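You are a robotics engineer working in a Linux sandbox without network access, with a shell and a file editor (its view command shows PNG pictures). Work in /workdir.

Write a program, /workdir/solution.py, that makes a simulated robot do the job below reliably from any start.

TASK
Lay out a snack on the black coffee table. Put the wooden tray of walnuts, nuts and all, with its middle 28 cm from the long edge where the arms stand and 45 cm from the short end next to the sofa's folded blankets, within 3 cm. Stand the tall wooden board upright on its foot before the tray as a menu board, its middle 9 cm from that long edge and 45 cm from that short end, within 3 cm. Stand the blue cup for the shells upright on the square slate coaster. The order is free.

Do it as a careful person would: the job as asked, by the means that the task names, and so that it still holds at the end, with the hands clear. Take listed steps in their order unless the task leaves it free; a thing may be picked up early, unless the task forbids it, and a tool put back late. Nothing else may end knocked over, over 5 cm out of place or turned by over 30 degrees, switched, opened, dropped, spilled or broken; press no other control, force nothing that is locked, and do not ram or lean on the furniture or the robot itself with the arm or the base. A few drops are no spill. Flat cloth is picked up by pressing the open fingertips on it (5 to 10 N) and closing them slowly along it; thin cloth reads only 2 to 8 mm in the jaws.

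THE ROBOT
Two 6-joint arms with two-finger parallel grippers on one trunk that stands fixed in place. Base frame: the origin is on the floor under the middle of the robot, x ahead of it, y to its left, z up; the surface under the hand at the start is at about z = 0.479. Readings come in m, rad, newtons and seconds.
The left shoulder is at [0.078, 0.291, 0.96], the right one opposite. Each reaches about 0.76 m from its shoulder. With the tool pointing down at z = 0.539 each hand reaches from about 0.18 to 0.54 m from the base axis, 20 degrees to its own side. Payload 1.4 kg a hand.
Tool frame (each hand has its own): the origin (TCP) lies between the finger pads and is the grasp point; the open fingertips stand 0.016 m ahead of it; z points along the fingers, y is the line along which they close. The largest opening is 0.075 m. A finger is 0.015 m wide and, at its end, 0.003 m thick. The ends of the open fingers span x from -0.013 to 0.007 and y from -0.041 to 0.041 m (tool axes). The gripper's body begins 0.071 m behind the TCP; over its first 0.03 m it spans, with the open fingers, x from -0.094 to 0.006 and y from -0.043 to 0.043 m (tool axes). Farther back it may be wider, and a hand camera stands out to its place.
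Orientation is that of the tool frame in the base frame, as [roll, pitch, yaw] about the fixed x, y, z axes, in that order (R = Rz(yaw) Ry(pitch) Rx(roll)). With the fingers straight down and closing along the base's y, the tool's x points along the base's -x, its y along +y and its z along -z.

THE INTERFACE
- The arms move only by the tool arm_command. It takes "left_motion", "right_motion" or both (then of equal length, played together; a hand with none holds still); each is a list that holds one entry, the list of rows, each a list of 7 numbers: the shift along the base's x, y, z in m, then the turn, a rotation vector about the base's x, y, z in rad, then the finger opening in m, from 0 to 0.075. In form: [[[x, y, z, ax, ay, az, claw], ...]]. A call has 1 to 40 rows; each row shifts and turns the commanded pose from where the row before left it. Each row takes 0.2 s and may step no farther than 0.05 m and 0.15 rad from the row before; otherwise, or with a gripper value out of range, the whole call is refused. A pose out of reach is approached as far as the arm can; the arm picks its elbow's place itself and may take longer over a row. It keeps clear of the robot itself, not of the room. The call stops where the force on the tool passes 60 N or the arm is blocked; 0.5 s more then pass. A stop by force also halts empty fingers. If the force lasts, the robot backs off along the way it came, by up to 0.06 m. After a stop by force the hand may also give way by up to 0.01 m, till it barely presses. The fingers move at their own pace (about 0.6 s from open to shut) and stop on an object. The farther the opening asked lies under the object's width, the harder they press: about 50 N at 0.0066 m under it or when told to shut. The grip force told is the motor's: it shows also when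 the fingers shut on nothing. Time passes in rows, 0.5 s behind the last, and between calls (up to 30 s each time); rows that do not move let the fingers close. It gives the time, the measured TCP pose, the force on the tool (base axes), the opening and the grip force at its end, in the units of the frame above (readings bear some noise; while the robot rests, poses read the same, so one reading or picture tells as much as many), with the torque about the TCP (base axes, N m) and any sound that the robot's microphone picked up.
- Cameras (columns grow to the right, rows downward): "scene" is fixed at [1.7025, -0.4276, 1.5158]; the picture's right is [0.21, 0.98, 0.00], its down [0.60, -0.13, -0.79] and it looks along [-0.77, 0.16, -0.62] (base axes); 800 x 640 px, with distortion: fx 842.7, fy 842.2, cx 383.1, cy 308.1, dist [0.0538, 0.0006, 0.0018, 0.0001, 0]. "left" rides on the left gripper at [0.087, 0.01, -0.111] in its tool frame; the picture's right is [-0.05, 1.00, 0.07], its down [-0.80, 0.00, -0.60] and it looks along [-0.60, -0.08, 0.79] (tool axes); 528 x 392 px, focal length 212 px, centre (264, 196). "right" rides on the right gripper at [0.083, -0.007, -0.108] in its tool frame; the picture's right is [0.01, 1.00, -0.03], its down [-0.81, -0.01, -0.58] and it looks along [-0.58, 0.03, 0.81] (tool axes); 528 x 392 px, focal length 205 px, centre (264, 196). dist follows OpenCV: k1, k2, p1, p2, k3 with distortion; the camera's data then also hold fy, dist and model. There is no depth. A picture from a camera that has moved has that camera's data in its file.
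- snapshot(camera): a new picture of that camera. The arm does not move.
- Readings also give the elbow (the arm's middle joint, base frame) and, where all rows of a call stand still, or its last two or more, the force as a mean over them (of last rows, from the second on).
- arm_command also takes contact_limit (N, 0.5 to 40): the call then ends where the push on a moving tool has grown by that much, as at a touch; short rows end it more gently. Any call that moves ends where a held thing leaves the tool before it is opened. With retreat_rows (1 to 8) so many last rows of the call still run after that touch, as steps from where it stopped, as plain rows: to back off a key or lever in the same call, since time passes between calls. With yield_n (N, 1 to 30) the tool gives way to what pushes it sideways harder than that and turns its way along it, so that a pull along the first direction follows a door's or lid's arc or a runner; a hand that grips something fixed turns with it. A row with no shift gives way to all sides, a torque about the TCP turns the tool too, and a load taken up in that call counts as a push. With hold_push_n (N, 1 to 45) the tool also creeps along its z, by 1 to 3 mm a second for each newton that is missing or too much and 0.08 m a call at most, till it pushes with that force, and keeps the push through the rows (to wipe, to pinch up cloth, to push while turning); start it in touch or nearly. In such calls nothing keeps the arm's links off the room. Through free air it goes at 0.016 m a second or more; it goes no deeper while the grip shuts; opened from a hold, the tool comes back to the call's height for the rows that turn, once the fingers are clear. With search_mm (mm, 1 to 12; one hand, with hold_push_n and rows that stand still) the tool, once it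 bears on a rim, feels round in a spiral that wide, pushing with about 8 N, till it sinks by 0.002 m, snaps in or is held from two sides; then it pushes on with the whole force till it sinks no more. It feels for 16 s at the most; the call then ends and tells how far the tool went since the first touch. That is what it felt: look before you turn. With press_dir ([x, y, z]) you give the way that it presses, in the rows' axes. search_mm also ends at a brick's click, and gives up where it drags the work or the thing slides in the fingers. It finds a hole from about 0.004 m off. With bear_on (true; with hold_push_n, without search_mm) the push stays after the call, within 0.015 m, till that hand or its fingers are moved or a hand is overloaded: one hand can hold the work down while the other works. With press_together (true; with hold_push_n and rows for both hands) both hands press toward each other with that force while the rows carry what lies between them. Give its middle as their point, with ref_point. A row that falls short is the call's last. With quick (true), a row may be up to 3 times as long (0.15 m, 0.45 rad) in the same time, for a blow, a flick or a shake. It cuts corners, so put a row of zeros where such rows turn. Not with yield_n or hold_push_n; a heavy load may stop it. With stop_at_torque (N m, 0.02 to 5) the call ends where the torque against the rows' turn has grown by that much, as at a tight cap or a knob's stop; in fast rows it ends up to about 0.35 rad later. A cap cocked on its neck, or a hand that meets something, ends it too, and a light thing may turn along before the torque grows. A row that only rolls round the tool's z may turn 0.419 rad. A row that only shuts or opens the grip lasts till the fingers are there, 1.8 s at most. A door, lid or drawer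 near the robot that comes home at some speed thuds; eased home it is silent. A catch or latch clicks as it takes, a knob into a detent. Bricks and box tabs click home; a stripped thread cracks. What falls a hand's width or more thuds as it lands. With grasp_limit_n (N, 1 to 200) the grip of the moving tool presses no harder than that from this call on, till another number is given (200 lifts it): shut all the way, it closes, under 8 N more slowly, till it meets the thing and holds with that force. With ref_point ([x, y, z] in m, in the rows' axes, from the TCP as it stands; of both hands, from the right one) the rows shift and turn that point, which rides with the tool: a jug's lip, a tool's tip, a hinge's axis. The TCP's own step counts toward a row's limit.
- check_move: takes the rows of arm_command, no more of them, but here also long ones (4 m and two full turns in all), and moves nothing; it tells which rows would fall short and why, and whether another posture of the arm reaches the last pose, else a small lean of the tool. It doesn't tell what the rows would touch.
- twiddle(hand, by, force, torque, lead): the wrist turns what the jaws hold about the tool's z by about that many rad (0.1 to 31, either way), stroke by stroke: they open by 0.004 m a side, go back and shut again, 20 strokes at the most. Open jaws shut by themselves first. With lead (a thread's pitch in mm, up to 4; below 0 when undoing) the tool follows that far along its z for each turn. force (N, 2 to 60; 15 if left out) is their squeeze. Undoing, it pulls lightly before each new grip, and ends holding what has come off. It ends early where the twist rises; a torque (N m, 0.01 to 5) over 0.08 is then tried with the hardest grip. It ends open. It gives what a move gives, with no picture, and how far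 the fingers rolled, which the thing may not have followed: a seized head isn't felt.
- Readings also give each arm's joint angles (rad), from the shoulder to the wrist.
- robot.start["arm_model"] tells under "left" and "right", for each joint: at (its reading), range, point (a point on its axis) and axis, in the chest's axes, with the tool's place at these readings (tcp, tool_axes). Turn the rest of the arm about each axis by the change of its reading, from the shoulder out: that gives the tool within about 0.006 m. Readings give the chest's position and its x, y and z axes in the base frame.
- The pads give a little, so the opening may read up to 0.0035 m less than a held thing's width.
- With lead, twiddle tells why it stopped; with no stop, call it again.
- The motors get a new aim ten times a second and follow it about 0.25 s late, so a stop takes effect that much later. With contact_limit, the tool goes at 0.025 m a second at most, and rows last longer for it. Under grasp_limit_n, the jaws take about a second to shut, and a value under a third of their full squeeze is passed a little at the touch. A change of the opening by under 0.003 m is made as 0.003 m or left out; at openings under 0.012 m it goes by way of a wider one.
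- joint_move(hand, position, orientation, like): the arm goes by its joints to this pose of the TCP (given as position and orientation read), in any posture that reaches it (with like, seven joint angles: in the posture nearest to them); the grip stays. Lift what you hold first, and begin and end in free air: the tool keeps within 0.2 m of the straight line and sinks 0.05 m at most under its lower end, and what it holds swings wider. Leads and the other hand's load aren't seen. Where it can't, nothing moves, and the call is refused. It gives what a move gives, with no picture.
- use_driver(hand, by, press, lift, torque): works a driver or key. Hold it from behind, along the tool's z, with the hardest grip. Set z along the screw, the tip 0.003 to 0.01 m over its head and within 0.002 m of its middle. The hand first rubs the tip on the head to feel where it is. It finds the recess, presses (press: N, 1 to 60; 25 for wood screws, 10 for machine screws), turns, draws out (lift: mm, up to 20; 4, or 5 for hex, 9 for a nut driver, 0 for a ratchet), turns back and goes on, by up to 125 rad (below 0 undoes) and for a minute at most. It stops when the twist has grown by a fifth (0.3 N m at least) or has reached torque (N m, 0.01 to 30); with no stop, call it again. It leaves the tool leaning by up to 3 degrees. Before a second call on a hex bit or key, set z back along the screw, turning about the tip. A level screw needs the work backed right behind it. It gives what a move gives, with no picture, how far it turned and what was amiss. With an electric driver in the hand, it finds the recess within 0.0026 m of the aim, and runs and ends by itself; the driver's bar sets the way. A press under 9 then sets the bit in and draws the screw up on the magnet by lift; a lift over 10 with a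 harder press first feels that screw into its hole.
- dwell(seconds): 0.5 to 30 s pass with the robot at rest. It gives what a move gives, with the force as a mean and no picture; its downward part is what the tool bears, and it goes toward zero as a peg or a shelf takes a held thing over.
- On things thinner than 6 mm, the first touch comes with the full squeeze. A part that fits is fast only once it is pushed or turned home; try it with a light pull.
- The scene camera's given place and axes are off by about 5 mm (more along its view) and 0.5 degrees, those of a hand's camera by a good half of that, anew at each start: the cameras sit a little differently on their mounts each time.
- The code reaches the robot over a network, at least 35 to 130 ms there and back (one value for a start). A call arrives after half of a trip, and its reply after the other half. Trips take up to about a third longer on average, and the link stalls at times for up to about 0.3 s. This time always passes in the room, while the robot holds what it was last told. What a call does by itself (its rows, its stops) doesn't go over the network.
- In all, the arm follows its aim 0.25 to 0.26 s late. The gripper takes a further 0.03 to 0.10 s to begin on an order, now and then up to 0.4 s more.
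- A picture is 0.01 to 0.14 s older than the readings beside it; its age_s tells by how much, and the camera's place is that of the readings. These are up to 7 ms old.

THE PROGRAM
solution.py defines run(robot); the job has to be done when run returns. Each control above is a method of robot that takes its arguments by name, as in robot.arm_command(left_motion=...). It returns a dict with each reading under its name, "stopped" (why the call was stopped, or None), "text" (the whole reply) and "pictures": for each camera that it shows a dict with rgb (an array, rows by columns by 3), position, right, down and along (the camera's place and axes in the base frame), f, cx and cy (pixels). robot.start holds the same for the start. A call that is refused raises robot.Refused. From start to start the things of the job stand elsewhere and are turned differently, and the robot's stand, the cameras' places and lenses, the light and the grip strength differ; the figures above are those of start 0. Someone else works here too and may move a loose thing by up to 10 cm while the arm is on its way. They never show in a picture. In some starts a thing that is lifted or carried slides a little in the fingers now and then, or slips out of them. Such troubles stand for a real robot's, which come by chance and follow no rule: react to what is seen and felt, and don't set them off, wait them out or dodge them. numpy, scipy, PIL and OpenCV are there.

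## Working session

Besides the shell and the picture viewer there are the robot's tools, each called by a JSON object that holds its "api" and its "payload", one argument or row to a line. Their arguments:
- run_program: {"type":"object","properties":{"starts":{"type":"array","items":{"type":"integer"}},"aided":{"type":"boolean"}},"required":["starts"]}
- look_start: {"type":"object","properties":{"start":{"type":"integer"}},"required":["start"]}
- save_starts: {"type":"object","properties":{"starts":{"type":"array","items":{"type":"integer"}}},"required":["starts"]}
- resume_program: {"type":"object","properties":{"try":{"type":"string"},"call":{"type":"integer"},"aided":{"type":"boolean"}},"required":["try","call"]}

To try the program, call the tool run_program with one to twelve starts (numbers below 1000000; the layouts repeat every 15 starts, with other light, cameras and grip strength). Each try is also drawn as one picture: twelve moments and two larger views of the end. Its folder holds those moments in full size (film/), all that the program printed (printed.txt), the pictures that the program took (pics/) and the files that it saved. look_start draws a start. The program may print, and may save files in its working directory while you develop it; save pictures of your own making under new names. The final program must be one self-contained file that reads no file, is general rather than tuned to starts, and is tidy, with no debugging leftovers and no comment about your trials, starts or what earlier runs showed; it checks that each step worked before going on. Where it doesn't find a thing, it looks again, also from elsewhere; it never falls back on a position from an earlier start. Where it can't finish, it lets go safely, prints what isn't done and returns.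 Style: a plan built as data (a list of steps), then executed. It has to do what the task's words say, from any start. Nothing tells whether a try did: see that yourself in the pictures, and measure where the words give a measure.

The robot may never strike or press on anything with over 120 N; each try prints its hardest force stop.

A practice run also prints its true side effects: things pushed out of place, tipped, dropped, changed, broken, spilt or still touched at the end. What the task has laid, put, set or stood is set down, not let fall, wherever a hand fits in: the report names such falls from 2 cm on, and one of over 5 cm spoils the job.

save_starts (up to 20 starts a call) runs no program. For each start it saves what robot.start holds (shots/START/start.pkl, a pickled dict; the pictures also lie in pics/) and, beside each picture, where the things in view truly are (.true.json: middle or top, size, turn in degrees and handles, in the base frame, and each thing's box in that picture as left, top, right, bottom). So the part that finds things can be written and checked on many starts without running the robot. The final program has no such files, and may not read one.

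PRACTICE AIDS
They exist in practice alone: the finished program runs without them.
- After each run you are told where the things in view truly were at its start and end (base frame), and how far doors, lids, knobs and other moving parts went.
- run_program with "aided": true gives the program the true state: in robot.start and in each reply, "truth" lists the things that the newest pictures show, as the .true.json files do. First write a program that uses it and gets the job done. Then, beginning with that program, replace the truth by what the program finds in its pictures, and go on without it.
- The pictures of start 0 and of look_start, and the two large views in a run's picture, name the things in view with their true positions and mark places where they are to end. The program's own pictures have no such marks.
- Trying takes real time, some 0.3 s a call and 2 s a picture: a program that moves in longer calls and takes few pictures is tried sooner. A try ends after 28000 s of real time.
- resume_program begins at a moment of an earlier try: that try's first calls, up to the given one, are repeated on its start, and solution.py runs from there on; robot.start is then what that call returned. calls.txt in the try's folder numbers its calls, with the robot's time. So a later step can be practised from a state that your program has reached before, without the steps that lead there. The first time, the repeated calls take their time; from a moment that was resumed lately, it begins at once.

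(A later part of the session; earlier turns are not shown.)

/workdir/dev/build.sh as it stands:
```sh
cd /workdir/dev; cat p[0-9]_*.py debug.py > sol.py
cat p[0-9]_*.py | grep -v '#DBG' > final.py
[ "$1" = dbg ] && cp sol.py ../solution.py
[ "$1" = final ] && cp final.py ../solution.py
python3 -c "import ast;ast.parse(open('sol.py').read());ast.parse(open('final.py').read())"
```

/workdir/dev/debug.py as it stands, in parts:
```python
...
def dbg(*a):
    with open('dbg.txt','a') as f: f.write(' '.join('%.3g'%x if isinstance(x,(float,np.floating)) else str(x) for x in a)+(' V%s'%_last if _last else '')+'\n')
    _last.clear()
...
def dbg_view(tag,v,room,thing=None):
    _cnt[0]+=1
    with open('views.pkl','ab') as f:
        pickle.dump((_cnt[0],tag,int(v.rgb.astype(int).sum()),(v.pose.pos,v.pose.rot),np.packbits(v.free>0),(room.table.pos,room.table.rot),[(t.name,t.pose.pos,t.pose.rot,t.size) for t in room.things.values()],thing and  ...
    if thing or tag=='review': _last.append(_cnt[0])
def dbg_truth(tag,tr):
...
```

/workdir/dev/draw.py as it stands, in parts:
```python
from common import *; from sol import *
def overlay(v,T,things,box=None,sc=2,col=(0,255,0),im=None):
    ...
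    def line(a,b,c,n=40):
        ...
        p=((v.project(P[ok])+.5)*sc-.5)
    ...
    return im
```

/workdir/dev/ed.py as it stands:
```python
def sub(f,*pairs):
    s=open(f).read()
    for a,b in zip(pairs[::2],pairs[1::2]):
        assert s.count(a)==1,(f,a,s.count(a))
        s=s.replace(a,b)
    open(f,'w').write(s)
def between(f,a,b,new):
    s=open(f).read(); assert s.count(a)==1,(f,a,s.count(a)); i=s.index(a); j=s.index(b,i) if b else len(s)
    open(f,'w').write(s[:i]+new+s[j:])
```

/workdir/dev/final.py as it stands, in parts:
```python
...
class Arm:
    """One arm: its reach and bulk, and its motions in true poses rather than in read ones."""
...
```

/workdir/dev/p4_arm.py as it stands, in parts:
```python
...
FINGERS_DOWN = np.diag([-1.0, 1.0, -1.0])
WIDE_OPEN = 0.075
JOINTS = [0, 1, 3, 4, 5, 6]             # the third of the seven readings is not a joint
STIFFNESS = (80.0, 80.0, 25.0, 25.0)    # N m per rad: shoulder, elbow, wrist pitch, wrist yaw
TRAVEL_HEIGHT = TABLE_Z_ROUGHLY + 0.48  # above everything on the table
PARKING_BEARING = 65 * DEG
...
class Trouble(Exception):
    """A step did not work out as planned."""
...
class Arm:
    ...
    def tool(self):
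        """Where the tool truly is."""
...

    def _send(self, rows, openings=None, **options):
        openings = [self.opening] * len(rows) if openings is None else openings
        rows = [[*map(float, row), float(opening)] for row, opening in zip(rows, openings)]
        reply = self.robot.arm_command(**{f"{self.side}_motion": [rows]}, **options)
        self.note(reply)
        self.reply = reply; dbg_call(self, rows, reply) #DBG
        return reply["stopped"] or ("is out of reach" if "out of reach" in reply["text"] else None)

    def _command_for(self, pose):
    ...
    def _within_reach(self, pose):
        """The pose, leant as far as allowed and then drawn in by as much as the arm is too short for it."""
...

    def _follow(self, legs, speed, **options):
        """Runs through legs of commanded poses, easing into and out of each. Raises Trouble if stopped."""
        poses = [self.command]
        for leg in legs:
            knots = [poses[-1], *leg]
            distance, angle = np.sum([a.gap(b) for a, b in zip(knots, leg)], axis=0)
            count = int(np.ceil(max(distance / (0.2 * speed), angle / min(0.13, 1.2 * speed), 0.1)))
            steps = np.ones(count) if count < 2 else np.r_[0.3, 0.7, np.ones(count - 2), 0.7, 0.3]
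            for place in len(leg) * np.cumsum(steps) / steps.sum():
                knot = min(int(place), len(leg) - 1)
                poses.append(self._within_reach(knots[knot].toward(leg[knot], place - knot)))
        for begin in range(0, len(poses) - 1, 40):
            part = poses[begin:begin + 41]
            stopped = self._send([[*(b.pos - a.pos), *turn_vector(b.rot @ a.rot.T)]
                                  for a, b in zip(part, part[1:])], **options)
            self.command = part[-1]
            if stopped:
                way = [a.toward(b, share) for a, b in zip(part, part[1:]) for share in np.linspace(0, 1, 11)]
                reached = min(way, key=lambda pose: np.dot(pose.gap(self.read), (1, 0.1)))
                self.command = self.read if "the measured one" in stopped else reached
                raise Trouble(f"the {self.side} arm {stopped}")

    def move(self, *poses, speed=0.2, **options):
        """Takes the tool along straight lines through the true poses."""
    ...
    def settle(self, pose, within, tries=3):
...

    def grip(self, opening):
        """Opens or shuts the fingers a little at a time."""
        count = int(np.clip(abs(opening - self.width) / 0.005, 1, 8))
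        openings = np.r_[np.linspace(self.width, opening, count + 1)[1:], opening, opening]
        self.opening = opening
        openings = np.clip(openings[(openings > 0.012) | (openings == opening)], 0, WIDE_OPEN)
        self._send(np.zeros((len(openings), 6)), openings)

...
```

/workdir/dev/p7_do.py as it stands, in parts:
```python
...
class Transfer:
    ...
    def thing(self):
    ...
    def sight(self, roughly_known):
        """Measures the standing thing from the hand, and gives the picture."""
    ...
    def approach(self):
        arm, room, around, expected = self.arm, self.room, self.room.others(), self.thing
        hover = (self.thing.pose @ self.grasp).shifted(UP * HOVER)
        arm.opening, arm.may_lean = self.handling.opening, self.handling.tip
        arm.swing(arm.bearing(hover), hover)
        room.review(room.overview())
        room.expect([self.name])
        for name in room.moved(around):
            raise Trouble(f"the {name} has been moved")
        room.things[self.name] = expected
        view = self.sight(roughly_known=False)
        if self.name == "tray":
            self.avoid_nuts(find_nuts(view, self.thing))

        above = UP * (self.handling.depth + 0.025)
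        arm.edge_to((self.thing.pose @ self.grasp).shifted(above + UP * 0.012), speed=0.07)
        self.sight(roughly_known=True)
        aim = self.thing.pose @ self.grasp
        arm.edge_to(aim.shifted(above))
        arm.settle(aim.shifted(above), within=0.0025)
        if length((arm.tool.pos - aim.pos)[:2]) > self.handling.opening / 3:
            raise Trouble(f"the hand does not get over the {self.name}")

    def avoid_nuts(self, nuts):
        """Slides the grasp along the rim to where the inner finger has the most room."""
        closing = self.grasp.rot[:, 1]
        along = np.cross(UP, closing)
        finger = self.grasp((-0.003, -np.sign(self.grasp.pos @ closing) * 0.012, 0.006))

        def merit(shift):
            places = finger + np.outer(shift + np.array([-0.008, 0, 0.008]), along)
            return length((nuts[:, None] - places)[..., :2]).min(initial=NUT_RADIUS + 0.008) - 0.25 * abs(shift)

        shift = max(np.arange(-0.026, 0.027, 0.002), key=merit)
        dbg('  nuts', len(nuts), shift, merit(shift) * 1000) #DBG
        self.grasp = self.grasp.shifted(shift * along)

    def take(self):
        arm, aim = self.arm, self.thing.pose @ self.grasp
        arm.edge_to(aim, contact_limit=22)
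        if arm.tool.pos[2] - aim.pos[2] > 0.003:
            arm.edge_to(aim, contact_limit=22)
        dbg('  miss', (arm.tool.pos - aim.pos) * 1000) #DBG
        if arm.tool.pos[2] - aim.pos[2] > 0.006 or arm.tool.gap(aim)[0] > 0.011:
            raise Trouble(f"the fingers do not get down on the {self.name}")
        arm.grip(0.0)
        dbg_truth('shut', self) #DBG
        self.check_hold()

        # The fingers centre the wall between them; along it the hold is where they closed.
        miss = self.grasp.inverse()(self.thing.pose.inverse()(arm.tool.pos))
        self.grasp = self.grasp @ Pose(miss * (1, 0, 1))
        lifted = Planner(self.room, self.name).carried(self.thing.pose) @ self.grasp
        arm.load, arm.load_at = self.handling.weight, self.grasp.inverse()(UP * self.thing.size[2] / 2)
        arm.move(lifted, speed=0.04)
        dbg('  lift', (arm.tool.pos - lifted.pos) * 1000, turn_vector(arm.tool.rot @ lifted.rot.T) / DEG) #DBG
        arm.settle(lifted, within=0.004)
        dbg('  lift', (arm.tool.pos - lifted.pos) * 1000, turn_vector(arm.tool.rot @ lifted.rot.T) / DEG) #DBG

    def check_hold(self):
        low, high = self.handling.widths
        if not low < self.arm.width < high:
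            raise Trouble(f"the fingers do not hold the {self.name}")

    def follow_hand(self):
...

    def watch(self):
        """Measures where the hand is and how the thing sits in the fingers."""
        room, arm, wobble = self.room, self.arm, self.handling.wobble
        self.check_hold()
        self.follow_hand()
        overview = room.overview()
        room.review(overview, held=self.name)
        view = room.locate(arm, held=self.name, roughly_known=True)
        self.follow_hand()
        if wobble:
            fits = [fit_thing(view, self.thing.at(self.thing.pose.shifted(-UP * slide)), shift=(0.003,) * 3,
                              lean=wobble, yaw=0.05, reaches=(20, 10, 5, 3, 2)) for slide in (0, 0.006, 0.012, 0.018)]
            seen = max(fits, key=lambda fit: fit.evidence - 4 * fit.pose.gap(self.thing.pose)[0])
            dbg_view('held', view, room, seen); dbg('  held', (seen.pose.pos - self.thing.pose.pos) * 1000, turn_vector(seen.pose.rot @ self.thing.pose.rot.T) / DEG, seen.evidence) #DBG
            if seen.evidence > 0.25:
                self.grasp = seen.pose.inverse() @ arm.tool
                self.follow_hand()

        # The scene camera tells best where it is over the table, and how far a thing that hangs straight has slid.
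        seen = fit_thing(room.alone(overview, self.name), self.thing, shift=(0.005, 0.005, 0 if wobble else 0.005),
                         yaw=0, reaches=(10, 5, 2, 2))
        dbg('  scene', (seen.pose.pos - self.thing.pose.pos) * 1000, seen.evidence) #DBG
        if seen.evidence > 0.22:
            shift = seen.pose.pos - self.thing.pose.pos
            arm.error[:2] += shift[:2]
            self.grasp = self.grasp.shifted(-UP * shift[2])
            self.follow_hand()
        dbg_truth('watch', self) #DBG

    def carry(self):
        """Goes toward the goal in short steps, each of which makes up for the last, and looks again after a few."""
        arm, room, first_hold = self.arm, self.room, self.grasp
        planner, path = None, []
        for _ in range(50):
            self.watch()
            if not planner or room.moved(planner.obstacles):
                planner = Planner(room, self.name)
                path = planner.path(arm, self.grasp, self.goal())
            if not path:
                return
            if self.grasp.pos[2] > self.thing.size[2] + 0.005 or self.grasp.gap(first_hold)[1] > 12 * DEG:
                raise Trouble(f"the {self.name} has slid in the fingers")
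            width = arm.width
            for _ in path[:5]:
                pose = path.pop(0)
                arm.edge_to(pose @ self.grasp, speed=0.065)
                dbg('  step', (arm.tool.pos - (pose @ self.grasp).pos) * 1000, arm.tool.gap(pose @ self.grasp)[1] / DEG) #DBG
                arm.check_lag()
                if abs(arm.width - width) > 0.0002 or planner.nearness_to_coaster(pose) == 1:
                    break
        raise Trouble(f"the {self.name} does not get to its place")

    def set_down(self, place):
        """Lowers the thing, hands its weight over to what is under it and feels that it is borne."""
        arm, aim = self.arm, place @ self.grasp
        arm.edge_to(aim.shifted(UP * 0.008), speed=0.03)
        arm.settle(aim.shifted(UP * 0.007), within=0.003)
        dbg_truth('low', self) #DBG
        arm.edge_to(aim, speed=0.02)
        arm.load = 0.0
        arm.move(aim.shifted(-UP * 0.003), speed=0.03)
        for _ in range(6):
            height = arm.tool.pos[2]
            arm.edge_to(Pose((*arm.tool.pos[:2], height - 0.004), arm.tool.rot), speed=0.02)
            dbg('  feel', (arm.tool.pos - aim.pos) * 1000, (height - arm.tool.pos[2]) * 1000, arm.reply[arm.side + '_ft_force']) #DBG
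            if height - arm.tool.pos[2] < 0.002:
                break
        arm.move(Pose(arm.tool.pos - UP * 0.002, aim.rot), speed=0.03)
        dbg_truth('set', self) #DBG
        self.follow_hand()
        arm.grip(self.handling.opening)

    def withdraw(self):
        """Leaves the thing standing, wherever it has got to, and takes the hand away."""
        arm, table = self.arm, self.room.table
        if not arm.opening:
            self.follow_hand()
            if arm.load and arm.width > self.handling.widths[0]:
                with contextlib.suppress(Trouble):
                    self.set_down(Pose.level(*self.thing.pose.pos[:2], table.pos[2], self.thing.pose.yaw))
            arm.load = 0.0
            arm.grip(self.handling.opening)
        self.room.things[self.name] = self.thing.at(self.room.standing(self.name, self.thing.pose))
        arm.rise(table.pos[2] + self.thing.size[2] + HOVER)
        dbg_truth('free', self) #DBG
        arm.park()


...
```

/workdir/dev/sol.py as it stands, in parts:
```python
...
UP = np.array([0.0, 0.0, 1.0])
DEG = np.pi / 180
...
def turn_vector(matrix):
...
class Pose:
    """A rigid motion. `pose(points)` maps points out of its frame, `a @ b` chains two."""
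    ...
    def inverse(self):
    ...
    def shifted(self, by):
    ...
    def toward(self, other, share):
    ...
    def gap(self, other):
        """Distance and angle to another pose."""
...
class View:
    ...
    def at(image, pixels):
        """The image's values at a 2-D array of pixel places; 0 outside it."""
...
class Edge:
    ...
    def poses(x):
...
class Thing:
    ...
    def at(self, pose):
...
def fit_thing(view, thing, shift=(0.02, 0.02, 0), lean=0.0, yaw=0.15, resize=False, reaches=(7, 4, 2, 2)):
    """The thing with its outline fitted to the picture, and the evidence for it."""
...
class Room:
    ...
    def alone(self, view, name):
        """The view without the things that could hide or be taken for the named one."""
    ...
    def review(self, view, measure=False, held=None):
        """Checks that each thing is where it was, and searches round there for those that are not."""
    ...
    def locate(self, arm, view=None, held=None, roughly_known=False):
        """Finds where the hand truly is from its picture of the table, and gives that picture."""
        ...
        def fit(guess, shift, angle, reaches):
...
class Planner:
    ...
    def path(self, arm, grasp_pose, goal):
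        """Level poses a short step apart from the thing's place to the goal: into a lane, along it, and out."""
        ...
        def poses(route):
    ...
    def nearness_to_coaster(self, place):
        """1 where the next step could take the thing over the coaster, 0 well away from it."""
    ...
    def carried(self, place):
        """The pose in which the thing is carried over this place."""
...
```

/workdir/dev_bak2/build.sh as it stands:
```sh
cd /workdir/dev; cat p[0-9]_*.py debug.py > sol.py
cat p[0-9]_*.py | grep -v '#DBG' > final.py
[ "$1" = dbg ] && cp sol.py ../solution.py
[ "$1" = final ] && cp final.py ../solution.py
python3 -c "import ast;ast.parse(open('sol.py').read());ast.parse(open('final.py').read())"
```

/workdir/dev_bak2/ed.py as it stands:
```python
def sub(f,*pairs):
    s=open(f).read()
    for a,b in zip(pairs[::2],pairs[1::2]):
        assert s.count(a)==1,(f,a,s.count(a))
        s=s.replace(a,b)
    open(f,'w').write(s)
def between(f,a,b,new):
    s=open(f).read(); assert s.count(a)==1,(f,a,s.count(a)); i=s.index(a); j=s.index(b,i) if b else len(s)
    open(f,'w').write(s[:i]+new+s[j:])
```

```bash
cd /workdir/dev; cat > /tmp/e3.py <<'E'
from ed import *
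sub('p4_arm.py',
'''                poses.append(self._within_reach(knots[knot].toward(leg[knot], place - knot)))
''','''                last, pose = poses[-1], self._within_reach(knots[knot].toward(leg[knot], place - knot))
                rows = 1 + int(np.divide(last.gap(pose), LONGEST_ROW).max())
                poses += [last.toward(pose, (row + 1) / rows) for row in range(rows)]
''','WIDE_OPEN = 0.075\n','WIDE_OPEN = 0.075\nFINGERTIP = 0.016                       # ahead of the grasp point\nLONGEST_ROW = (0.048, 0.145)            # shift and turn\n')
between('p7_do.py',"        dbg('  miss'","        arm.grip(0.0)",'''        short = arm.tool.pos[2] - aim.pos[2]
        dbg('  miss', (arm.tool.pos - aim.pos) * 1000) #DBG
        if 0.0025 < short < 0.009:      # the fingertips have met its bottom: ease off
            aim = aim.shifted(UP * short)
            arm.move(aim, speed=0.03)
            arm.settle(aim, within=0.003)
            dbg('  eased', (arm.tool.pos - aim.pos) * 1000) #DBG
        if arm.tool.gap(aim)[0] > 0.008:
            raise Trouble(f"the fingers do not get down on the {self.name}")
''')
between('p7_do.py','    def watch(self):','    def carry(self)','''    def refit(self, view, may_slide, **options):
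        """The held thing fitted to the picture, from wherever it may have slid down to in the fingers."""
        slides = np.arange(4 if may_slide else 1) / 4 * (self.handling.depth + FINGERTIP)
        fits = [fit_thing(view, self.thing.at(self.thing.pose.shifted(-UP * slide)), **options) for slide in slides]
        return max(fits, key=lambda fit: fit.evidence - 4 * fit.pose.gap(self.thing.pose)[0])

    def watch(self):
        """Measures where the hand is and how the thing sits in the fingers."""
        room, arm, wobble = self.room, self.arm, self.handling.wobble
        self.check_hold()
        self.follow_hand()
        overview = room.overview()
        room.review(overview, held=self.name)
        view = room.locate(arm, held=self.name, roughly_known=True)
        self.follow_hand()
        if wobble:
            seen = self.refit(view, may_slide=True, shift=(0.003,) * 3, lean=wobble, yaw=0.05, reaches=(20, 10, 5, 3, 2))
            dbg_view('held', view, room, seen); dbg('  held', (seen.pose.pos - self.thing.pose.pos) * 1000, turn_vector(seen.pose.rot @ self.thing.pose.rot.T) / DEG, seen.evidence) #DBG
            if seen.evidence > 0.25:
                self.grasp = seen.pose.inverse() @ arm.tool
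                self.follow_hand()

        # The scene camera tells best where it is over the table, and how far a thing that hangs straight has slid.
        seen = self.refit(room.alone(overview, self.name), may_slide=not wobble,
                          shift=(0.005, 0.005, 0 if wobble else 0.005), yaw=0, reaches=(10, 5, 2, 2))
        dbg('  scene', (seen.pose.pos - self.thing.pose.pos) * 1000, seen.evidence) #DBG
        if seen.evidence > 0.22:
            shift = seen.pose.pos - self.thing.pose.pos
            arm.error[:2] += shift[:2]
            self.grasp = self.grasp.shifted(-UP * shift[2])
            self.follow_hand()
        dbg_truth('watch', self) #DBG

''')
sub('p7_do.py',
'''                if abs(arm.width - width) > 0.0002 or planner.nearness_to_coaster(pose) == 1:
                    break
''','''                felt_a_change = abs(arm.width - width) > 0.0002 or arm.tool.gap(pose @ self.grasp)[0] > 0.007
                if felt_a_change or planner.nearness_to_coaster(pose) == 1:
                    break
''','for _ in path[:5]:','for _ in path[:3]:')
E
PYTHONPATH=. python3 /tmp/e3.py; sh build.sh dbg
```

```text
(no output)
```

{"api": "run_program", "payload": {
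  "starts": [23,27,32,18,20,29],
  "aided": true
}}

```text
start 23: the program ran to its end; ended at 301 s after 242 calls; force stops 0; side effects: none; picture: runs/014_start23/film.png
truly, at the start (base frame, m): nut tray middle [0.611, -0.116, 0.498], turned -84.0 degrees; bread board on its foot middle [0.392, 0.409, 0.66], turned 6.0 degrees; stoneware cup middle [0.479, -0.25, 0.526], turned 72.0 degrees; slate coaster middle [0.427, -0.089, 0.486], turned 42.0 degrees; walnut middle [0.575, -0.187, 0.505], turned 36.0 degrees; walnut middle [0.57, -0.143, 0.505], turned -4.0 degrees; walnut middle [0.565, -0.099, 0.504], turned -44.0 degrees; walnut middle [0.56, -0.055, 0.505], turned -84.0 degrees; walnut middle [0.618, -0.182, 0.505], turned -164.0 degrees; walnut middle [0.615, -0.138, 0.505], turned 156.0 degrees; walnut middle [0.609, -0.094, 0.505], turned 116.0 degrees; walnut middle [0.604, -0.05, 0.505], turned 76.0 degrees; walnut middle [0.662, -0.177, 0.505], turned -4.0 degrees; walnut middle [0.658, -0.133, 0.505], turned -44.0 degrees; key fob middle [0.742, -0.152, 0.573], turned -84.0 degrees; walnut middle [0.652, -0.09, 0.505], turned -84.0 degrees
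truly, at the end (base frame, m): nut tray middle [0.557, 0.124, 0.498], turned -83.0 degrees; coffee table top top [0.65, -0.016, 0.483], turned -84.0 degrees; bread board on its foot middle [0.363, 0.104, 0.66], turned -83.0 degrees; stoneware cup middle [0.423, -0.09, 0.532], turned 70.0 degrees; slate coaster middle [0.427, -0.089, 0.486], turned 42.0 degrees
truly, parts that move: keepsake box hasp turns from 0 (shut) to 100 (open) degrees: -0 at the start, -0 to -0 on the way, -0 at the end
tray: the fingers do not get down on the tray; looking again
tray: done, 4 mm from its mark
cup: done, 2 mm from its mark
board: done, 7 mm from its mark

start 27: the program ran to its end; ended at 310 s after 253 calls; force stops 0; side effects: none; picture: runs/014_start27/film.png
truly, at the start (base frame, m): nut tray middle [0.61, -0.184, 0.492], turned -95.0 degrees; coffee table top top [0.668, -0.093, 0.477], turned -95.0 degrees; bread board on its foot middle [0.57, 0.362, 0.661], turned -5.0 degrees; stoneware cup middle [0.333, -0.245, 0.52], turned -16.0 degrees; slate coaster middle [0.469, -0.135, 0.48], turned -87.0 degrees; picture book middle [0.445, -0.518, 0.482], turned -100.0 degrees
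truly, at the end (base frame, m): nut tray middle [0.593, 0.067, 0.492], turned -95.0 degrees; coffee table top top [0.668, -0.093, 0.477], turned -95.0 degrees; bread board on its foot middle [0.411, 0.084, 0.661], turned -95.0 degrees; stoneware cup middle [0.462, -0.133, 0.526], turned -16.0 degrees; slate coaster middle [0.469, -0.135, 0.48], turned -87.0 degrees
truly, parts that move: keepsake box hasp turns from 0 (shut) to 100 (open) degrees: -0 at the start, -0 to -0 on the way, -0 at the end
board: the left arm falls short of its aim; looking again
tray: done, 10 mm from its mark
cup: done, 1 mm from its mark
board: done, 7 mm from its mark

start 32: the program ran to its end; ended at 213 s after 186 calls; force stops 0; side effects: none; picture: runs/014_start32/film.png
truly, at the start (base frame, m): nut tray middle [0.552, -0.24, 0.496], turned -94.0 degrees; coffee table top top [0.608, -0.148, 0.481], turned -94.0 degrees; bread board on its foot middle [0.462, 0.278, 0.661], turned -4.0 degrees; stoneware cup middle [0.314, -0.293, 0.524], turned -147.0 degrees; slate coaster middle [0.383, -0.158, 0.484], turned 65.0 degrees; walnut middle [0.512, -0.171, 0.503], turned -94.0 degrees; walnut middle [0.51, -0.215, 0.502], turned -54.0 degrees; walnut middle [0.507, -0.259, 0.502], turned -14.0 degrees; walnut middle [0.505, -0.303, 0.503], turned 26.0 degrees; walnut middle [0.556, -0.173, 0.503], turned 66.0 degrees; walnut middle [0.553, -0.218, 0.502], turned 106.0 degrees; walnut middle [0.552, -0.262, 0.503], turned 146.0 degrees
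truly, at the end (base frame, m): nut tray middle [0.534, 0.012, 0.496], turned -94.0 degrees; coffee table top top [0.608, -0.148, 0.481], turned -94.0 degrees; bread board on its foot middle [0.341, 0.024, 0.661], turned -93.0 degrees; stoneware cup middle [0.376, -0.158, 0.529], turned -147.0 degrees; slate coaster middle [0.383, -0.158, 0.484], turned 65.0 degrees
truly, parts that move: keepsake box hasp turns from 0 (shut) to 100 (open) degrees: -0 at the start, -0 to -0 on the way, -0 at the end
tray: done, 4 mm from its mark
cup: done, 3 mm from its mark
board: done, 12 mm from its mark

start 18: the program ran to its end; ended at 303 s after 235 calls; force stops 0; side effects: none; picture: runs/014_start18/film.png
truly, at the start (base frame, m): nut tray middle [0.551, -0.244, 0.503], turned -94.0 degrees; coffee table top top [0.608, -0.152, 0.488], turned -94.0 degrees; bread board on its foot middle [0.539, 0.315, 0.66], turned -4.0 degrees; stoneware cup middle [0.375, -0.387, 0.53], turned 173.0 degrees; slate coaster middle [0.293, -0.218, 0.49], turned -75.0 degrees; walnut middle [0.503, -0.306, 0.509], turned 26.0 degrees; walnut middle [0.506, -0.262, 0.509], turned -14.0 degrees; walnut middle [0.509, -0.218, 0.509], turned -54.0 degrees; walnut middle [0.546, -0.309, 0.509], turned -174.0 degrees; walnut middle [0.551, -0.266, 0.509], turned 146.0 degrees; walnut middle [0.553, -0.222, 0.509], turned 106.0 degrees; walnut middle [0.513, -0.174, 0.51], turned -94.0 degrees; key fob middle [0.683, -0.289, 0.57], turned -94.0 degrees; walnut middle [0.59, -0.313, 0.509], turned -14.0 degrees; walnut middle [0.594, -0.269, 0.51], turned -54.0 degrees; walnut middle [0.556, -0.177, 0.51], turned 66.0 degrees
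truly, at the end (base frame, m): nut tray middle [0.541, 0.011, 0.503], turned -93.0 degrees; coffee table top top [0.608, -0.152, 0.488], turned -94.0 degrees; bread board on its foot middle [0.355, 0.015, 0.66], turned -95.0 degrees; stoneware cup middle [0.288, -0.222, 0.536], turned 156.0 degrees; slate coaster middle [0.293, -0.218, 0.49], turned -75.0 degrees
truly, parts that move: keepsake box hasp turns from 0 (shut) to 100 (open) degrees: -0 at the start, -0 to -0 on the way, -0 at the end
cup: the cup has slid in the fingers; looking again
board: the left arm stopped in row 4 (left hand): the held thing left the tool; the commanded pose is now the measured one; looking again
tray: done, 3 mm from its mark
cup: done, 8 mm from its mark
board: done, 8 mm from its mark

start 20: the program ran to its end; ended at 211 s after 177 calls; force stops 0; side effects: none; picture: runs/014_start20/film.png
truly, at the start (base frame, m): nut tray middle [0.551, -0.132, 0.491], turned -84.0 degrees; coffee table top top [0.59, -0.032, 0.476], turned -84.0 degrees; bread board on its foot middle [0.329, 0.428, 0.647], turned 6.0 degrees; stoneware cup middle [0.339, -0.306, 0.518], turned -91.0 degrees; slate coaster middle [0.376, -0.18, 0.479], turned -103.0 degrees; walnut middle [0.509, -0.159, 0.498], turned -4.0 degrees; walnut middle [0.515, -0.203, 0.498], turned 36.0 degrees; walnut middle [0.504, -0.115, 0.498], turned -44.0 degrees; walnut middle [0.5, -0.071, 0.499], turned -84.0 degrees; walnut middle [0.554, -0.154, 0.498], turned 156.0 degrees; walnut middle [0.558, -0.197, 0.498], turned -164.0 degrees; walnut middle [0.548, -0.11, 0.498], turned 116.0 degrees; walnut middle [0.543, -0.066, 0.498], turned 76.0 degrees; walnut middle [0.597,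 -0.149, 0.498], turned -44.0 degrees; key fob middle [0.687, -0.155, 0.56], turned -84.0 degrees; walnut middle [0.601, -0.193, 0.498], turned -4.0 degrees
truly, at the end (base frame, m): nut tray middle [0.486, 0.124, 0.491], turned -85.0 degrees; coffee table top top [0.59, -0.032, 0.476], turned -84.0 degrees; bread board on its foot middle [0.302, 0.095, 0.646], turned -83.0 degrees; stoneware cup middle [0.374, -0.179, 0.524], turned -90.0 degrees; slate coaster middle [0.376, -0.18, 0.479], turned -103.0 degrees
truly, parts that move: keepsake box hasp turns from 0 (shut) to 100 (open) degrees: -0 at the start, -0 to -0 on the way, -0 at the end
tray: done, 6 mm from its mark
cup: done, 7 mm from its mark
board: done, 6 mm from its mark

start 29: the program ran to its end; ended at 275 s after 248 calls; force stops 0; side effects: none; picture: runs/014_start29/film.png
truly, at the start (base frame, m): nut tray middle [0.602, -0.183, 0.505], turned -92.0 degrees; coffee table top top [0.655, -0.089, 0.49], turned -92.0 degrees; bread board on its foot middle [0.448, 0.382, 0.68], turned -2.0 degrees; stoneware cup middle [0.337, -0.327, 0.532], turned 91.0 degrees; slate coaster middle [0.436, -0.155, 0.493], turned 52.0 degrees; walnut middle [0.559, -0.16, 0.511], turned -52.0 degrees; walnut middle [0.56, -0.115, 0.512], turned -92.0 degrees; walnut middle [0.557, -0.204, 0.512], turned -12.0 degrees; walnut middle [0.556, -0.248, 0.512], turned 28.0 degrees; walnut middle [0.602, -0.161, 0.512], turned 108.0 degrees; walnut middle [0.604, -0.117, 0.512], turned 68.0 degrees; walnut middle [0.602, -0.205, 0.512], turned 148.0 degrees; walnut middle [0.6, -0.249, 0.512], turned -172.0 degrees
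truly, at the end (base frame, m): nut tray middle [0.569, 0.066, 0.505], turned -91.0 degrees; coffee table top top [0.655, -0.089, 0.49], turned -92.0 degrees; bread board on its foot middle [0.388, 0.07, 0.68], turned -93.0 degrees; stoneware cup middle [0.437, -0.153, 0.538], turned 99.0 degrees; slate coaster middle [0.436, -0.155, 0.493], turned 52.0 degrees
truly, parts that move: keepsake box hasp turns from 0 (shut) to 100 (open) degrees: -0 at the start, -0 to -0 on the way, -0 at the end
cup: the cup is not under the hand; looking again
tray: done, 11 mm from its mark
cup: done, 4 mm from its mark
board: done, 7 mm from its mark
```

```bash
cd /workdir; cut -c1-150 runs/014_start23/dbg.txt | grep -B14 "do not get down" | grep -v "^direct\|^stopo"; echo; cut -c1-140 runs/014_start27/dbg.txt | awk '/STEP board/{p=1} /##/{if(p)exit} p' | grep -v "  loc\|^direct\|^stopo" | tail -32; echo; cut -c1-140 runs/014_start18/dbg.txt | awk '/STEP board/{p=1} /##/{if(p)exit} p' | grep -v "  loc\|^direct\|^stopo" | tail -18
```

```text
found coaster [-232.8  -45.5    0. ] [91.7 91.7  5.9] 0.721
  loc [-4.  -7.4 -2.4] [-0.8 -0.4 -1.4] [37.  36.8 37.  36.8]
  loc [-0.6  2.5 -1.4] [ 3.8  2.4 -3.2] [39.3 21.8 39.3 21.8]
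STEP tray miss 250 V[3]
 plan tray right [-200.   142.6    0. ] True [-72.  -3.  26.] 26 [-9, 36]
  loc [-2.2 -7.7 -5.3] [-1.3  0.8 -0.8] [38.8 38.8 38.8 38.8] V[4]
  sight [ 0.  -0.2 -0.5] 0.0661 0.717 V[6]
  nuts 12 -2.08e-17 20.7
  loc [ -2.4 -10.6  -4.4] [-1.  1. -1.] [32.4 32.4]
  sight [ 0.4 -0.8 -0.1] 0.11 0.566 V[8]
  miss [10.9  3.  19.4]
  * free t 43.7 w 20.9 est [-49.9 -93.8  15. ] tilt 0.0 TRUE [-47.4 -87.   17.1] tilt 0 low 2
## tray: the fingers do not get down on the tray; looking again

STEP board miss 322 V[92]
 plan board left [-270.  155.    0.] False [ -0.    3.  342.4] 22 [61, 86]
  sight [ 1.4 -0.2 -0. ] 0 0.596 V[95]
  sight [ 0.2  0.1 -0. ] 0 0.552 V[97]
  miss [-0.3 -0.7 -0.1]
  * shut t 215 w 17.1 est [-137.7  449.3  181. ] tilt 0.5 TRUE [-137.2  443.7  184. ] tilt 0 low 0
  lift [10.7  1.2 15.6] [ 0.2 -2.6 -0. ]
  * free t 229 w 64.7 est [-110.2  452.8  182.6] tilt 0.0 TRUE [-146.2  442.9  184. ] tilt 0 low 0

STEP board miss 348 V[68]
 plan board left [-270.  155.    0.] False [ -0.    3.  321.1] 22 [99, 96]
  sight [ 1.4 -0.2  0.1] 8.54e-07 0.536 V[71]
  sight [-4.   1.2 -0. ] 8.54e-07 0.475 V[73]
  miss [-0.8  0.2  0. ]
  * shut t 203 w 17.7 est [-110.7  462.4  173.6] tilt 0.1 TRUE [-101.4  461.   172. ] tilt 0 low 0
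  lift [ -7.2  -0.2 -12.6] [0.2 2.  0.1]
  * free t 212 w 65 est [-46.4 465.9 174.9] tilt 0.0 TRUE [-115.4  460.1  172. ] tilt 0 low 0
```

```bash
cd /workdir; awk '$1>210 && $1<232' runs/014_start27/moves.txt | cut -c1-150; echo;  awk '$1>199 && $1<214' runs/014_start18/moves.txt | cut -c1-150; echo; awk '$1>27 && $1<45' runs/014_start23/moves.txt | cut -c1-150; cd dev; python3 show.py 014_start23 6 8; cd ..; ls runs/014_start23/pics | head -12
```

```text
211.8 left n8 read-cmd [1.2 2.5 7.6] [-0.4 -0.5  0.2] lee 59 F [-0.9, 0.1, 1.5] w 65.0 | 
214.9 left n9 read-cmd [2.1 2.1 6.1] [-0.2 -0.8  0.4] lee 59 F [-0.7, 0.0, 1.4] w 17.1 | 
218.4 left n11 read-cmd [-12.7  -1.3 -27.3] [-0.5  4.2  0.1] lee 49 F [-1.2, -0.6, -0.3] w 17.1 | 
219.9 left n4 read-cmd [ -4.2   0.  -13.3] [-0.3  1.8  0.1] lee 52 F [5.3, -0.9, -0.3] w 17.1 | 
221.4 left n4 read-cmd [ 4.9  0.6 -0.2] [-0.2 -1.   0.1] lee 54 F [2.5, -0.5, -0.1] w 17.1 | 
223.4 left n7 read-cmd [ 1.8  0.9 22.6] [-0.4 -1.9 -0.1] lee 30 F [-10.0, -0.8, 5.0] w 17.1 | 
226.7 left n10 read-cmd [ 1.9  0.9 23. ] [-0.3 -2.   0. ] lee 30 F [0.7, -0.1, 0.3] w 64.7 | 
229.1 left n9 read-cmd [0.2 0.8 2.1] [-0.1 -0.6  0.1] lee 2 F [-6.9, -0.3, -1.0] w 64.7 | 

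199.6 left n7 read-cmd [ 1.8 -0.4  7.3] [ 0.2 -0.6  0.2] lee 97 F [0.1, 0.3, 1.4] w 65.0 | 
200.6 left n1 read-cmd [ 1.  -0.3  7.3] [ 0.3 -0.8  0.1] lee 98 F [0.2, -0.5, 1.4] w 65.0 | 
203.1 left n9 read-cmd [ 0.6 -1.1  5.9] [ 0.2 -0.6  0.4] lee 98 F [-2.2, 0.0, 1.1] w 17.7 | 
205.8 left n10 read-cmd [-30.9  -1.2 -48.8] [-0.1  8.3  0.1] lee 88 F [-1.8, -1.0, -12.8] w 17.7 | 
207.4 left n4 read-cmd [-5.  -2.8 -7.3] [-0.3  1.3 -0.1] lee 87 F [0.5, 0.0, 0.2] w 0.0 | 
210.6 left n9 read-cmd [ 0.  -0.1  0. ] [-0.  -0.  -0.1] lee 88 F [-0.4, -1.1, -1.0] w 65.0 | 
212.4 left n6 read-cmd [ -1.8   0.3 -10. ] [0.  1.  0.1] lee 65 F [-0.2, -1.6, -2.8] w 65.0 | 

30.8 right n32 read-cmd [3.  1.5 5.3] [-0.2 -0.7 -0.3] lee 19 F [-12.4, -2.5, 5.9] w 20.9 | 
33.6 right n6 read-cmd [1.6 2.5 5.1] [-0.5 -0.2 -0.2] lee 12 F [-11.5, -1.8, 7.0] w 20.9 | 
35.3 right n4 read-cmd [3.9 1.4 4.8] [-0.1 -0.3  0.1] lee 8 F [-7.8, -1.5, 5.2] w 20.9 | 
36.1 right n1 read-cmd [-2.6 -1.1 -3.6] [-0.   0.3  0.3] lee 9 F [4.6, 1.9, -2.4] w 20.9 | 
36.9 right n1 read-cmd [-5.5 -1.3 -6.6] [0.  1.1 0.2] lee 9 F [-3.0, -1.2, 0.2] w 20.9 | 
37.8 right n1 read-cmd [-7.  -2.2 -7.9] [-0.1  0.9  0.1] lee 9 F [-4.3, -1.2, 0.7] w 20.9 | 
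39.6 right n5 read-cmd [ 3.8  0.6 12.3] [ 0.2  0.6 -0.2] lee 5 F [-7.9, -2.4, 8.0] w 21.0 | 
41.3 right n5 read-cmd [14.7  3.5 31.7] [ 0.7  0.2 -0.9] lee 5 F [6.3, 0.7, 6.9] w 21.1 | 
43.7 right n9 read-cmd [-3.3 -1.  -8.2] [-0.1  0.5  0.2] lee 28 F [4.2, 0.5, -3.1] w 20.9 | 
000_left.json
000_left.png
000_right.json
000_right.png
000_scene.json
000_scene.png
007_scene.json
007_scene.png
008_scene.json
008_scene.png
011_scene.json
011_scene.png
```

View /workdir/view/show.png

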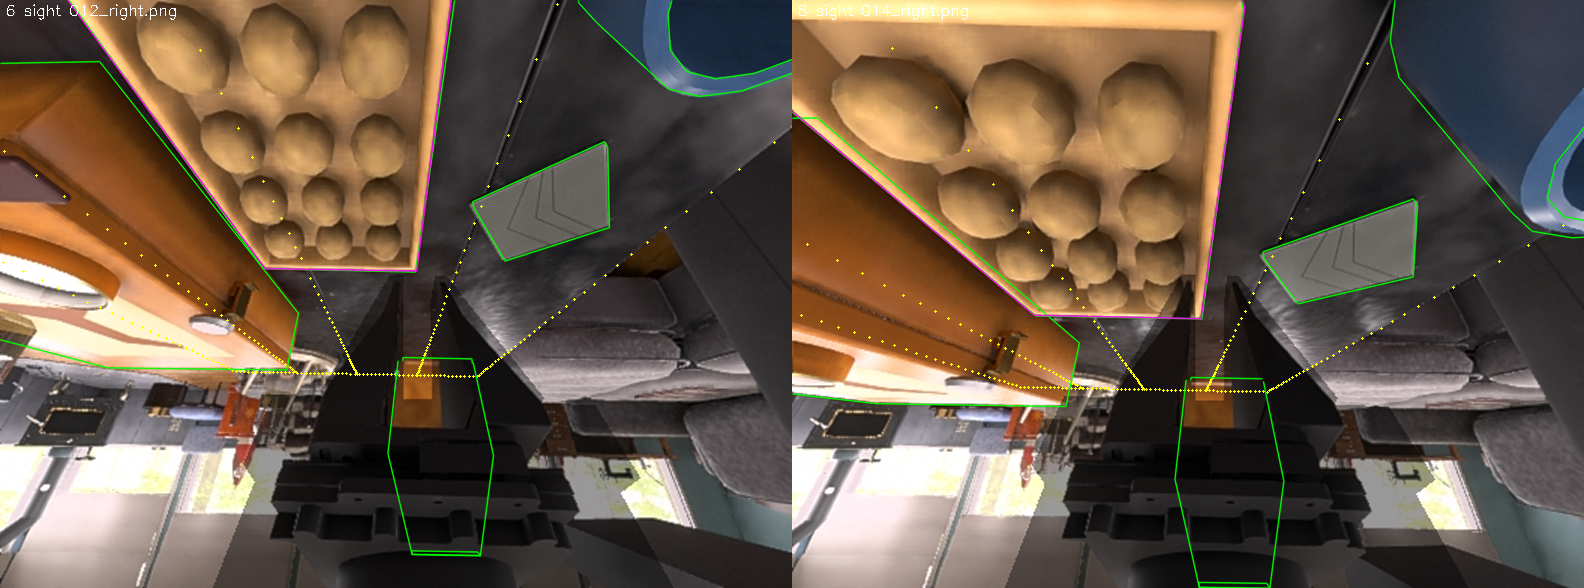

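```bash
cd /workdir/dev; cat > /tmp/e4.py <<'E'
from ed import *
sub('p4_arm.py','def _send(self, rows, openings=None, **options):','def _send(self, rows, openings=None):',
'[rows]}, **options)','[rows]})')
between('p4_arm.py','    def _follow(self','    def grip(self','''    def _follow(self, aims, speed):
        """Runs straight through commanded poses, easing into and out of each. Raises Trouble if stopped."""
        poses = [self.command]
        for aim in aims:
            start = poses[-1]
            distance, angle = start.gap(aim)
            count = int(np.ceil(max(distance / (0.2 * speed), angle / min(0.13, 1.2 * speed), 0.1)))
            steps = np.ones(count) if count < 2 else np.r_[0.3, 0.7, np.ones(count - 2), 0.7, 0.3]
            for share in np.cumsum(steps) / steps.sum():
                last, pose = poses[-1], self._within_reach(start.toward(aim, share))
                rows = 1 + int(np.divide(last.gap(pose), LONGEST_ROW).max())
                poses += [last.toward(pose, (row + 1) / rows) for row in range(rows)]
        for begin in range(0, len(poses) - 1, MOST_ROWS):
            part = list(itertools.pairwise(poses[begin:begin + MOST_ROWS + 1]))
            stopped = self._send([[*(b.pos - a.pos), *turn_vector(b.rot @ a.rot.T)] for a, b in part])
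            self.command = part[-1][1]
            if stopped:
                way = [a.toward(b, share) for a, b in part for share in np.linspace(0, 1, 11)]
                reached = min(way, key=lambda pose: np.dot(pose.gap(self.read), (1, 0.1)))
                self.command = self.read if "the measured one" in stopped else reached
                raise Trouble(f"the {self.side} arm {stopped}")

    def move(self, *poses, speed=0.2):
        """Takes the tool along straight lines through the true poses."""
        self._follow([self._command_for(pose) for pose in poses], speed)

    def edge_to(self, pose, speed):
        """Moves by what the tool lacks of the pose, which keeps the allowance for the joints' friction."""
        here, aim = self._command_for(self.tool), self._command_for(pose)
        self._follow([Pose(self.command.pos + aim.pos - here.pos, aim.rot @ here.rot.T @ self.command.rot)], speed)

    def lower(self, pose, speed=0.04, slack=0.02):
        """Steers down to the pose in short steps, or until the tool has stayed behind them by the slack."""
        lag = self.tool.pos[2] - self.command.pos[2]
        for _ in range(12):
            left = self.tool.pos[2] - pose.pos[2]
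            if left < 0.002 or self.tool.pos[2] - self.command.pos[2] > lag + slack:
                return
            self.edge_to(pose.shifted(UP * (left - left / np.ceil(left / 0.009))), speed)
            dbg('  lower', (self.tool.pos - pose.pos) * 1000, self.tool.gap(pose)[1] / DEG) #DBG

    def check_lag(self):
        if self.command.gap(self._command_for(self.tool))[0] > 0.05:
            raise Trouble(f"the {self.side} arm falls short of its aim")

''')
between('p7_do.py','        above = UP * (self.handling.depth + 0.025)','    def avoid_nuts','''        just_above = UP * (self.handling.depth + FINGERTIP + 0.008)
        arm.edge_to((self.thing.pose @ self.grasp).shifted(just_above + UP * 0.024), speed=0.07)
        self.sight(roughly_known=True)
        aim = (self.thing.pose @ self.grasp).shifted(just_above)
        arm.lower(aim)
        if arm.tool.gap(aim)[0] > self.handling.opening / 3:
            raise Trouble(f"the hand does not get over the {self.name}")

''')
between('p7_do.py','        arm.edge_to(aim, contact_limit=22)\n        if','        arm.grip(0.0)','''        arm.lower(aim, slack=0.008)
        dbg('  miss', (arm.tool.pos - aim.pos) * 1000) #DBG
        if arm.tool.gap(aim)[0] > 0.011:
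            raise Trouble(f"the fingers do not get down on the {self.name}")
''')
between('p7_do.py','        arm.settle(lifted','\n    def check_hold','')
sub('p7_do.py','''            width = arm.width
''','''            lifted = planner.carried(self.thing.pose)
            if self.thing.pose.pos[2] < lifted.pos[2] - 0.006:
                path.insert(0, lifted)
            width = arm.width
''',
'''        arm.edge_to(aim.shifted(UP * 0.008), speed=0.03)
        arm.settle(aim.shifted(UP * 0.007), within=0.003)
        dbg_truth('low', self) #DBG
        arm.edge_to(aim, speed=0.02)
''','''        arm.lower(aim, speed=0.025)
        dbg_truth('low', self) #DBG
''',
'''            self.follow_hand()
            if arm.load and arm.width > self.handling.widths[0]:
''','''            if arm.load and arm.width > self.handling.widths[0]:
                self.follow_hand()
''',
'''                arm.check_lag()
''','''                self.follow_hand()
''',
'''            lifted = planner.carried(self.thing.pose)
''','''            arm.check_lag()
            lifted = planner.carried(self.thing.pose)
''')
E
PYTHONPATH=. python3 /tmp/e4.py; sh build.sh dbg; python3 --version; sed -n '/def carry/,/^# ---/p' p7_do.py | grep -v DBG
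```

```text
Python 3.13.15
    def carry(self):
        """Goes toward the goal in short steps, each of which makes up for the last, and looks again after a few."""
        arm, room, first_hold = self.arm, self.room, self.grasp
        planner, path = None, []
        for _ in range(50):
            self.watch()
            if not planner or room.moved(planner.obstacles):
                planner = Planner(room, self.name)
                path = planner.path(arm, self.grasp, self.goal())
            if not path:
                return
            if self.grasp.pos[2] > self.thing.size[2] + 0.005 or self.grasp.gap(first_hold)[1] > 12 * DEG:
                raise Trouble(f"the {self.name} has slid in the fingers")
            arm.check_lag()
            lifted = planner.carried(self.thing.pose)
            if self.thing.pose.pos[2] < lifted.pos[2] - 0.006:
                path.insert(0, lifted)
            width = arm.width
            for _ in path[:3]:
                pose = path.pop(0)
                arm.edge_to(pose @ self.grasp, speed=0.065)
                self.follow_hand()
                felt_a_change = abs(arm.width - width) > 0.0002 or arm.tool.gap(pose @ self.grasp)[0] > 0.007
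                if felt_a_change or planner.nearness_to_coaster(pose) == 1:
                    break
        raise Trouble(f"the {self.name} does not get to its place")

    def set_down(self, place):
        """Lowers the thing, hands its weight over to what is under it and feels that it is borne."""
        arm, aim = self.arm, place @ self.grasp
        arm.lower(aim, speed=0.025)
        arm.load = 0.0
        arm.move(aim.shifted(-UP * 0.003), speed=0.03)
        for _ in range(6):
            height = arm.tool.pos[2]
            arm.edge_to(Pose((*arm.tool.pos[:2], height - 0.004), arm.tool.rot), speed=0.02)
            if height - arm.tool.pos[2] < 0.002:
                break
        arm.move(Pose(arm.tool.pos - UP * 0.002, aim.rot), speed=0.03)
        self.follow_hand()
        arm.grip(self.handling.opening)

    def withdraw(self):
        """Leaves the thing standing, wherever it has got to, and takes the hand away."""
        arm, table = self.arm, self.room.table
        if not arm.opening:
            if arm.load and arm.width > self.handling.widths[0]:
                self.follow_hand()
                with contextlib.suppress(Trouble):
                    self.set_down(Pose.level(*self.thing.pose.pos[:2], table.pos[2], self.thing.pose.yaw))
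            arm.load = 0.0
            arm.grip(self.handling.opening)
        self.room.things[self.name] = self.thing.at(self.room.standing(self.name, self.thing.pose))
        arm.rise(table.pos[2] + self.thing.size[2] + HOVER)
        arm.park()


# ---------------------------------------------------------------- the job
def carry_out(room, step):
    """Works on a step until the cameras show it done or the attempts are used up."""
    failed = []
    for _ in range(ATTEMPTS):
        room.survey(step.needs)
        if step.done(room):
            return
        choice = next_transfer(room, step, failed)
        if not choice:
            raise Trouble(f"no hand has a clear way to move the {step.name}")
        served, grasp, place, stopover = choice
        try:
            Transfer(room, served.name, grasp, place, None if stopover else served.onto).run()
        except Trouble as trouble:
            print(f"{served.name}: {trouble}; looking again")
            failed.append(grasp)


def run(robot):
    arms = [Arm(robot, "right"), Arm(robot, "left")]
    room = Room(robot, arms)
    try:
        for arm in arms:
            arm.rise(TRAVEL_HEIGHT - 0.04)
            arm.park()
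        room.find_table()
        for arm in arms:
            room.locate(arm, arm.first_view)
        for _ in range(ROUNDS):
            for step in PLAN:
                try:
                    carry_out(room, step)
                except Trouble as trouble:
                    print(f"{step.name}: {trouble}")
            room.survey([])
            if all(step.done(room) for step in PLAN):
                break
    except (Trouble, robot.Refused) as trouble:
        print(f"stopping: {trouble}")
    for step in PLAN:
        if step.done(room):
            print(f"{step.name}: done, {1000 * step.miss(room):.0f} mm from its mark")
        else:
            print(f"{step.name}: NOT done")
```

```bash
cd /workdir/dev; python3 - <<'E'
from ed import *
sub('p4_arm.py','LONGEST_ROW = (','MOST_ROWS = 40\nLONGEST_ROW = (')
E
sh build.sh dbg; python3 -m pyflakes final.py 2>&1 | head
```

```text
python3.13: No module named pyflakes
```

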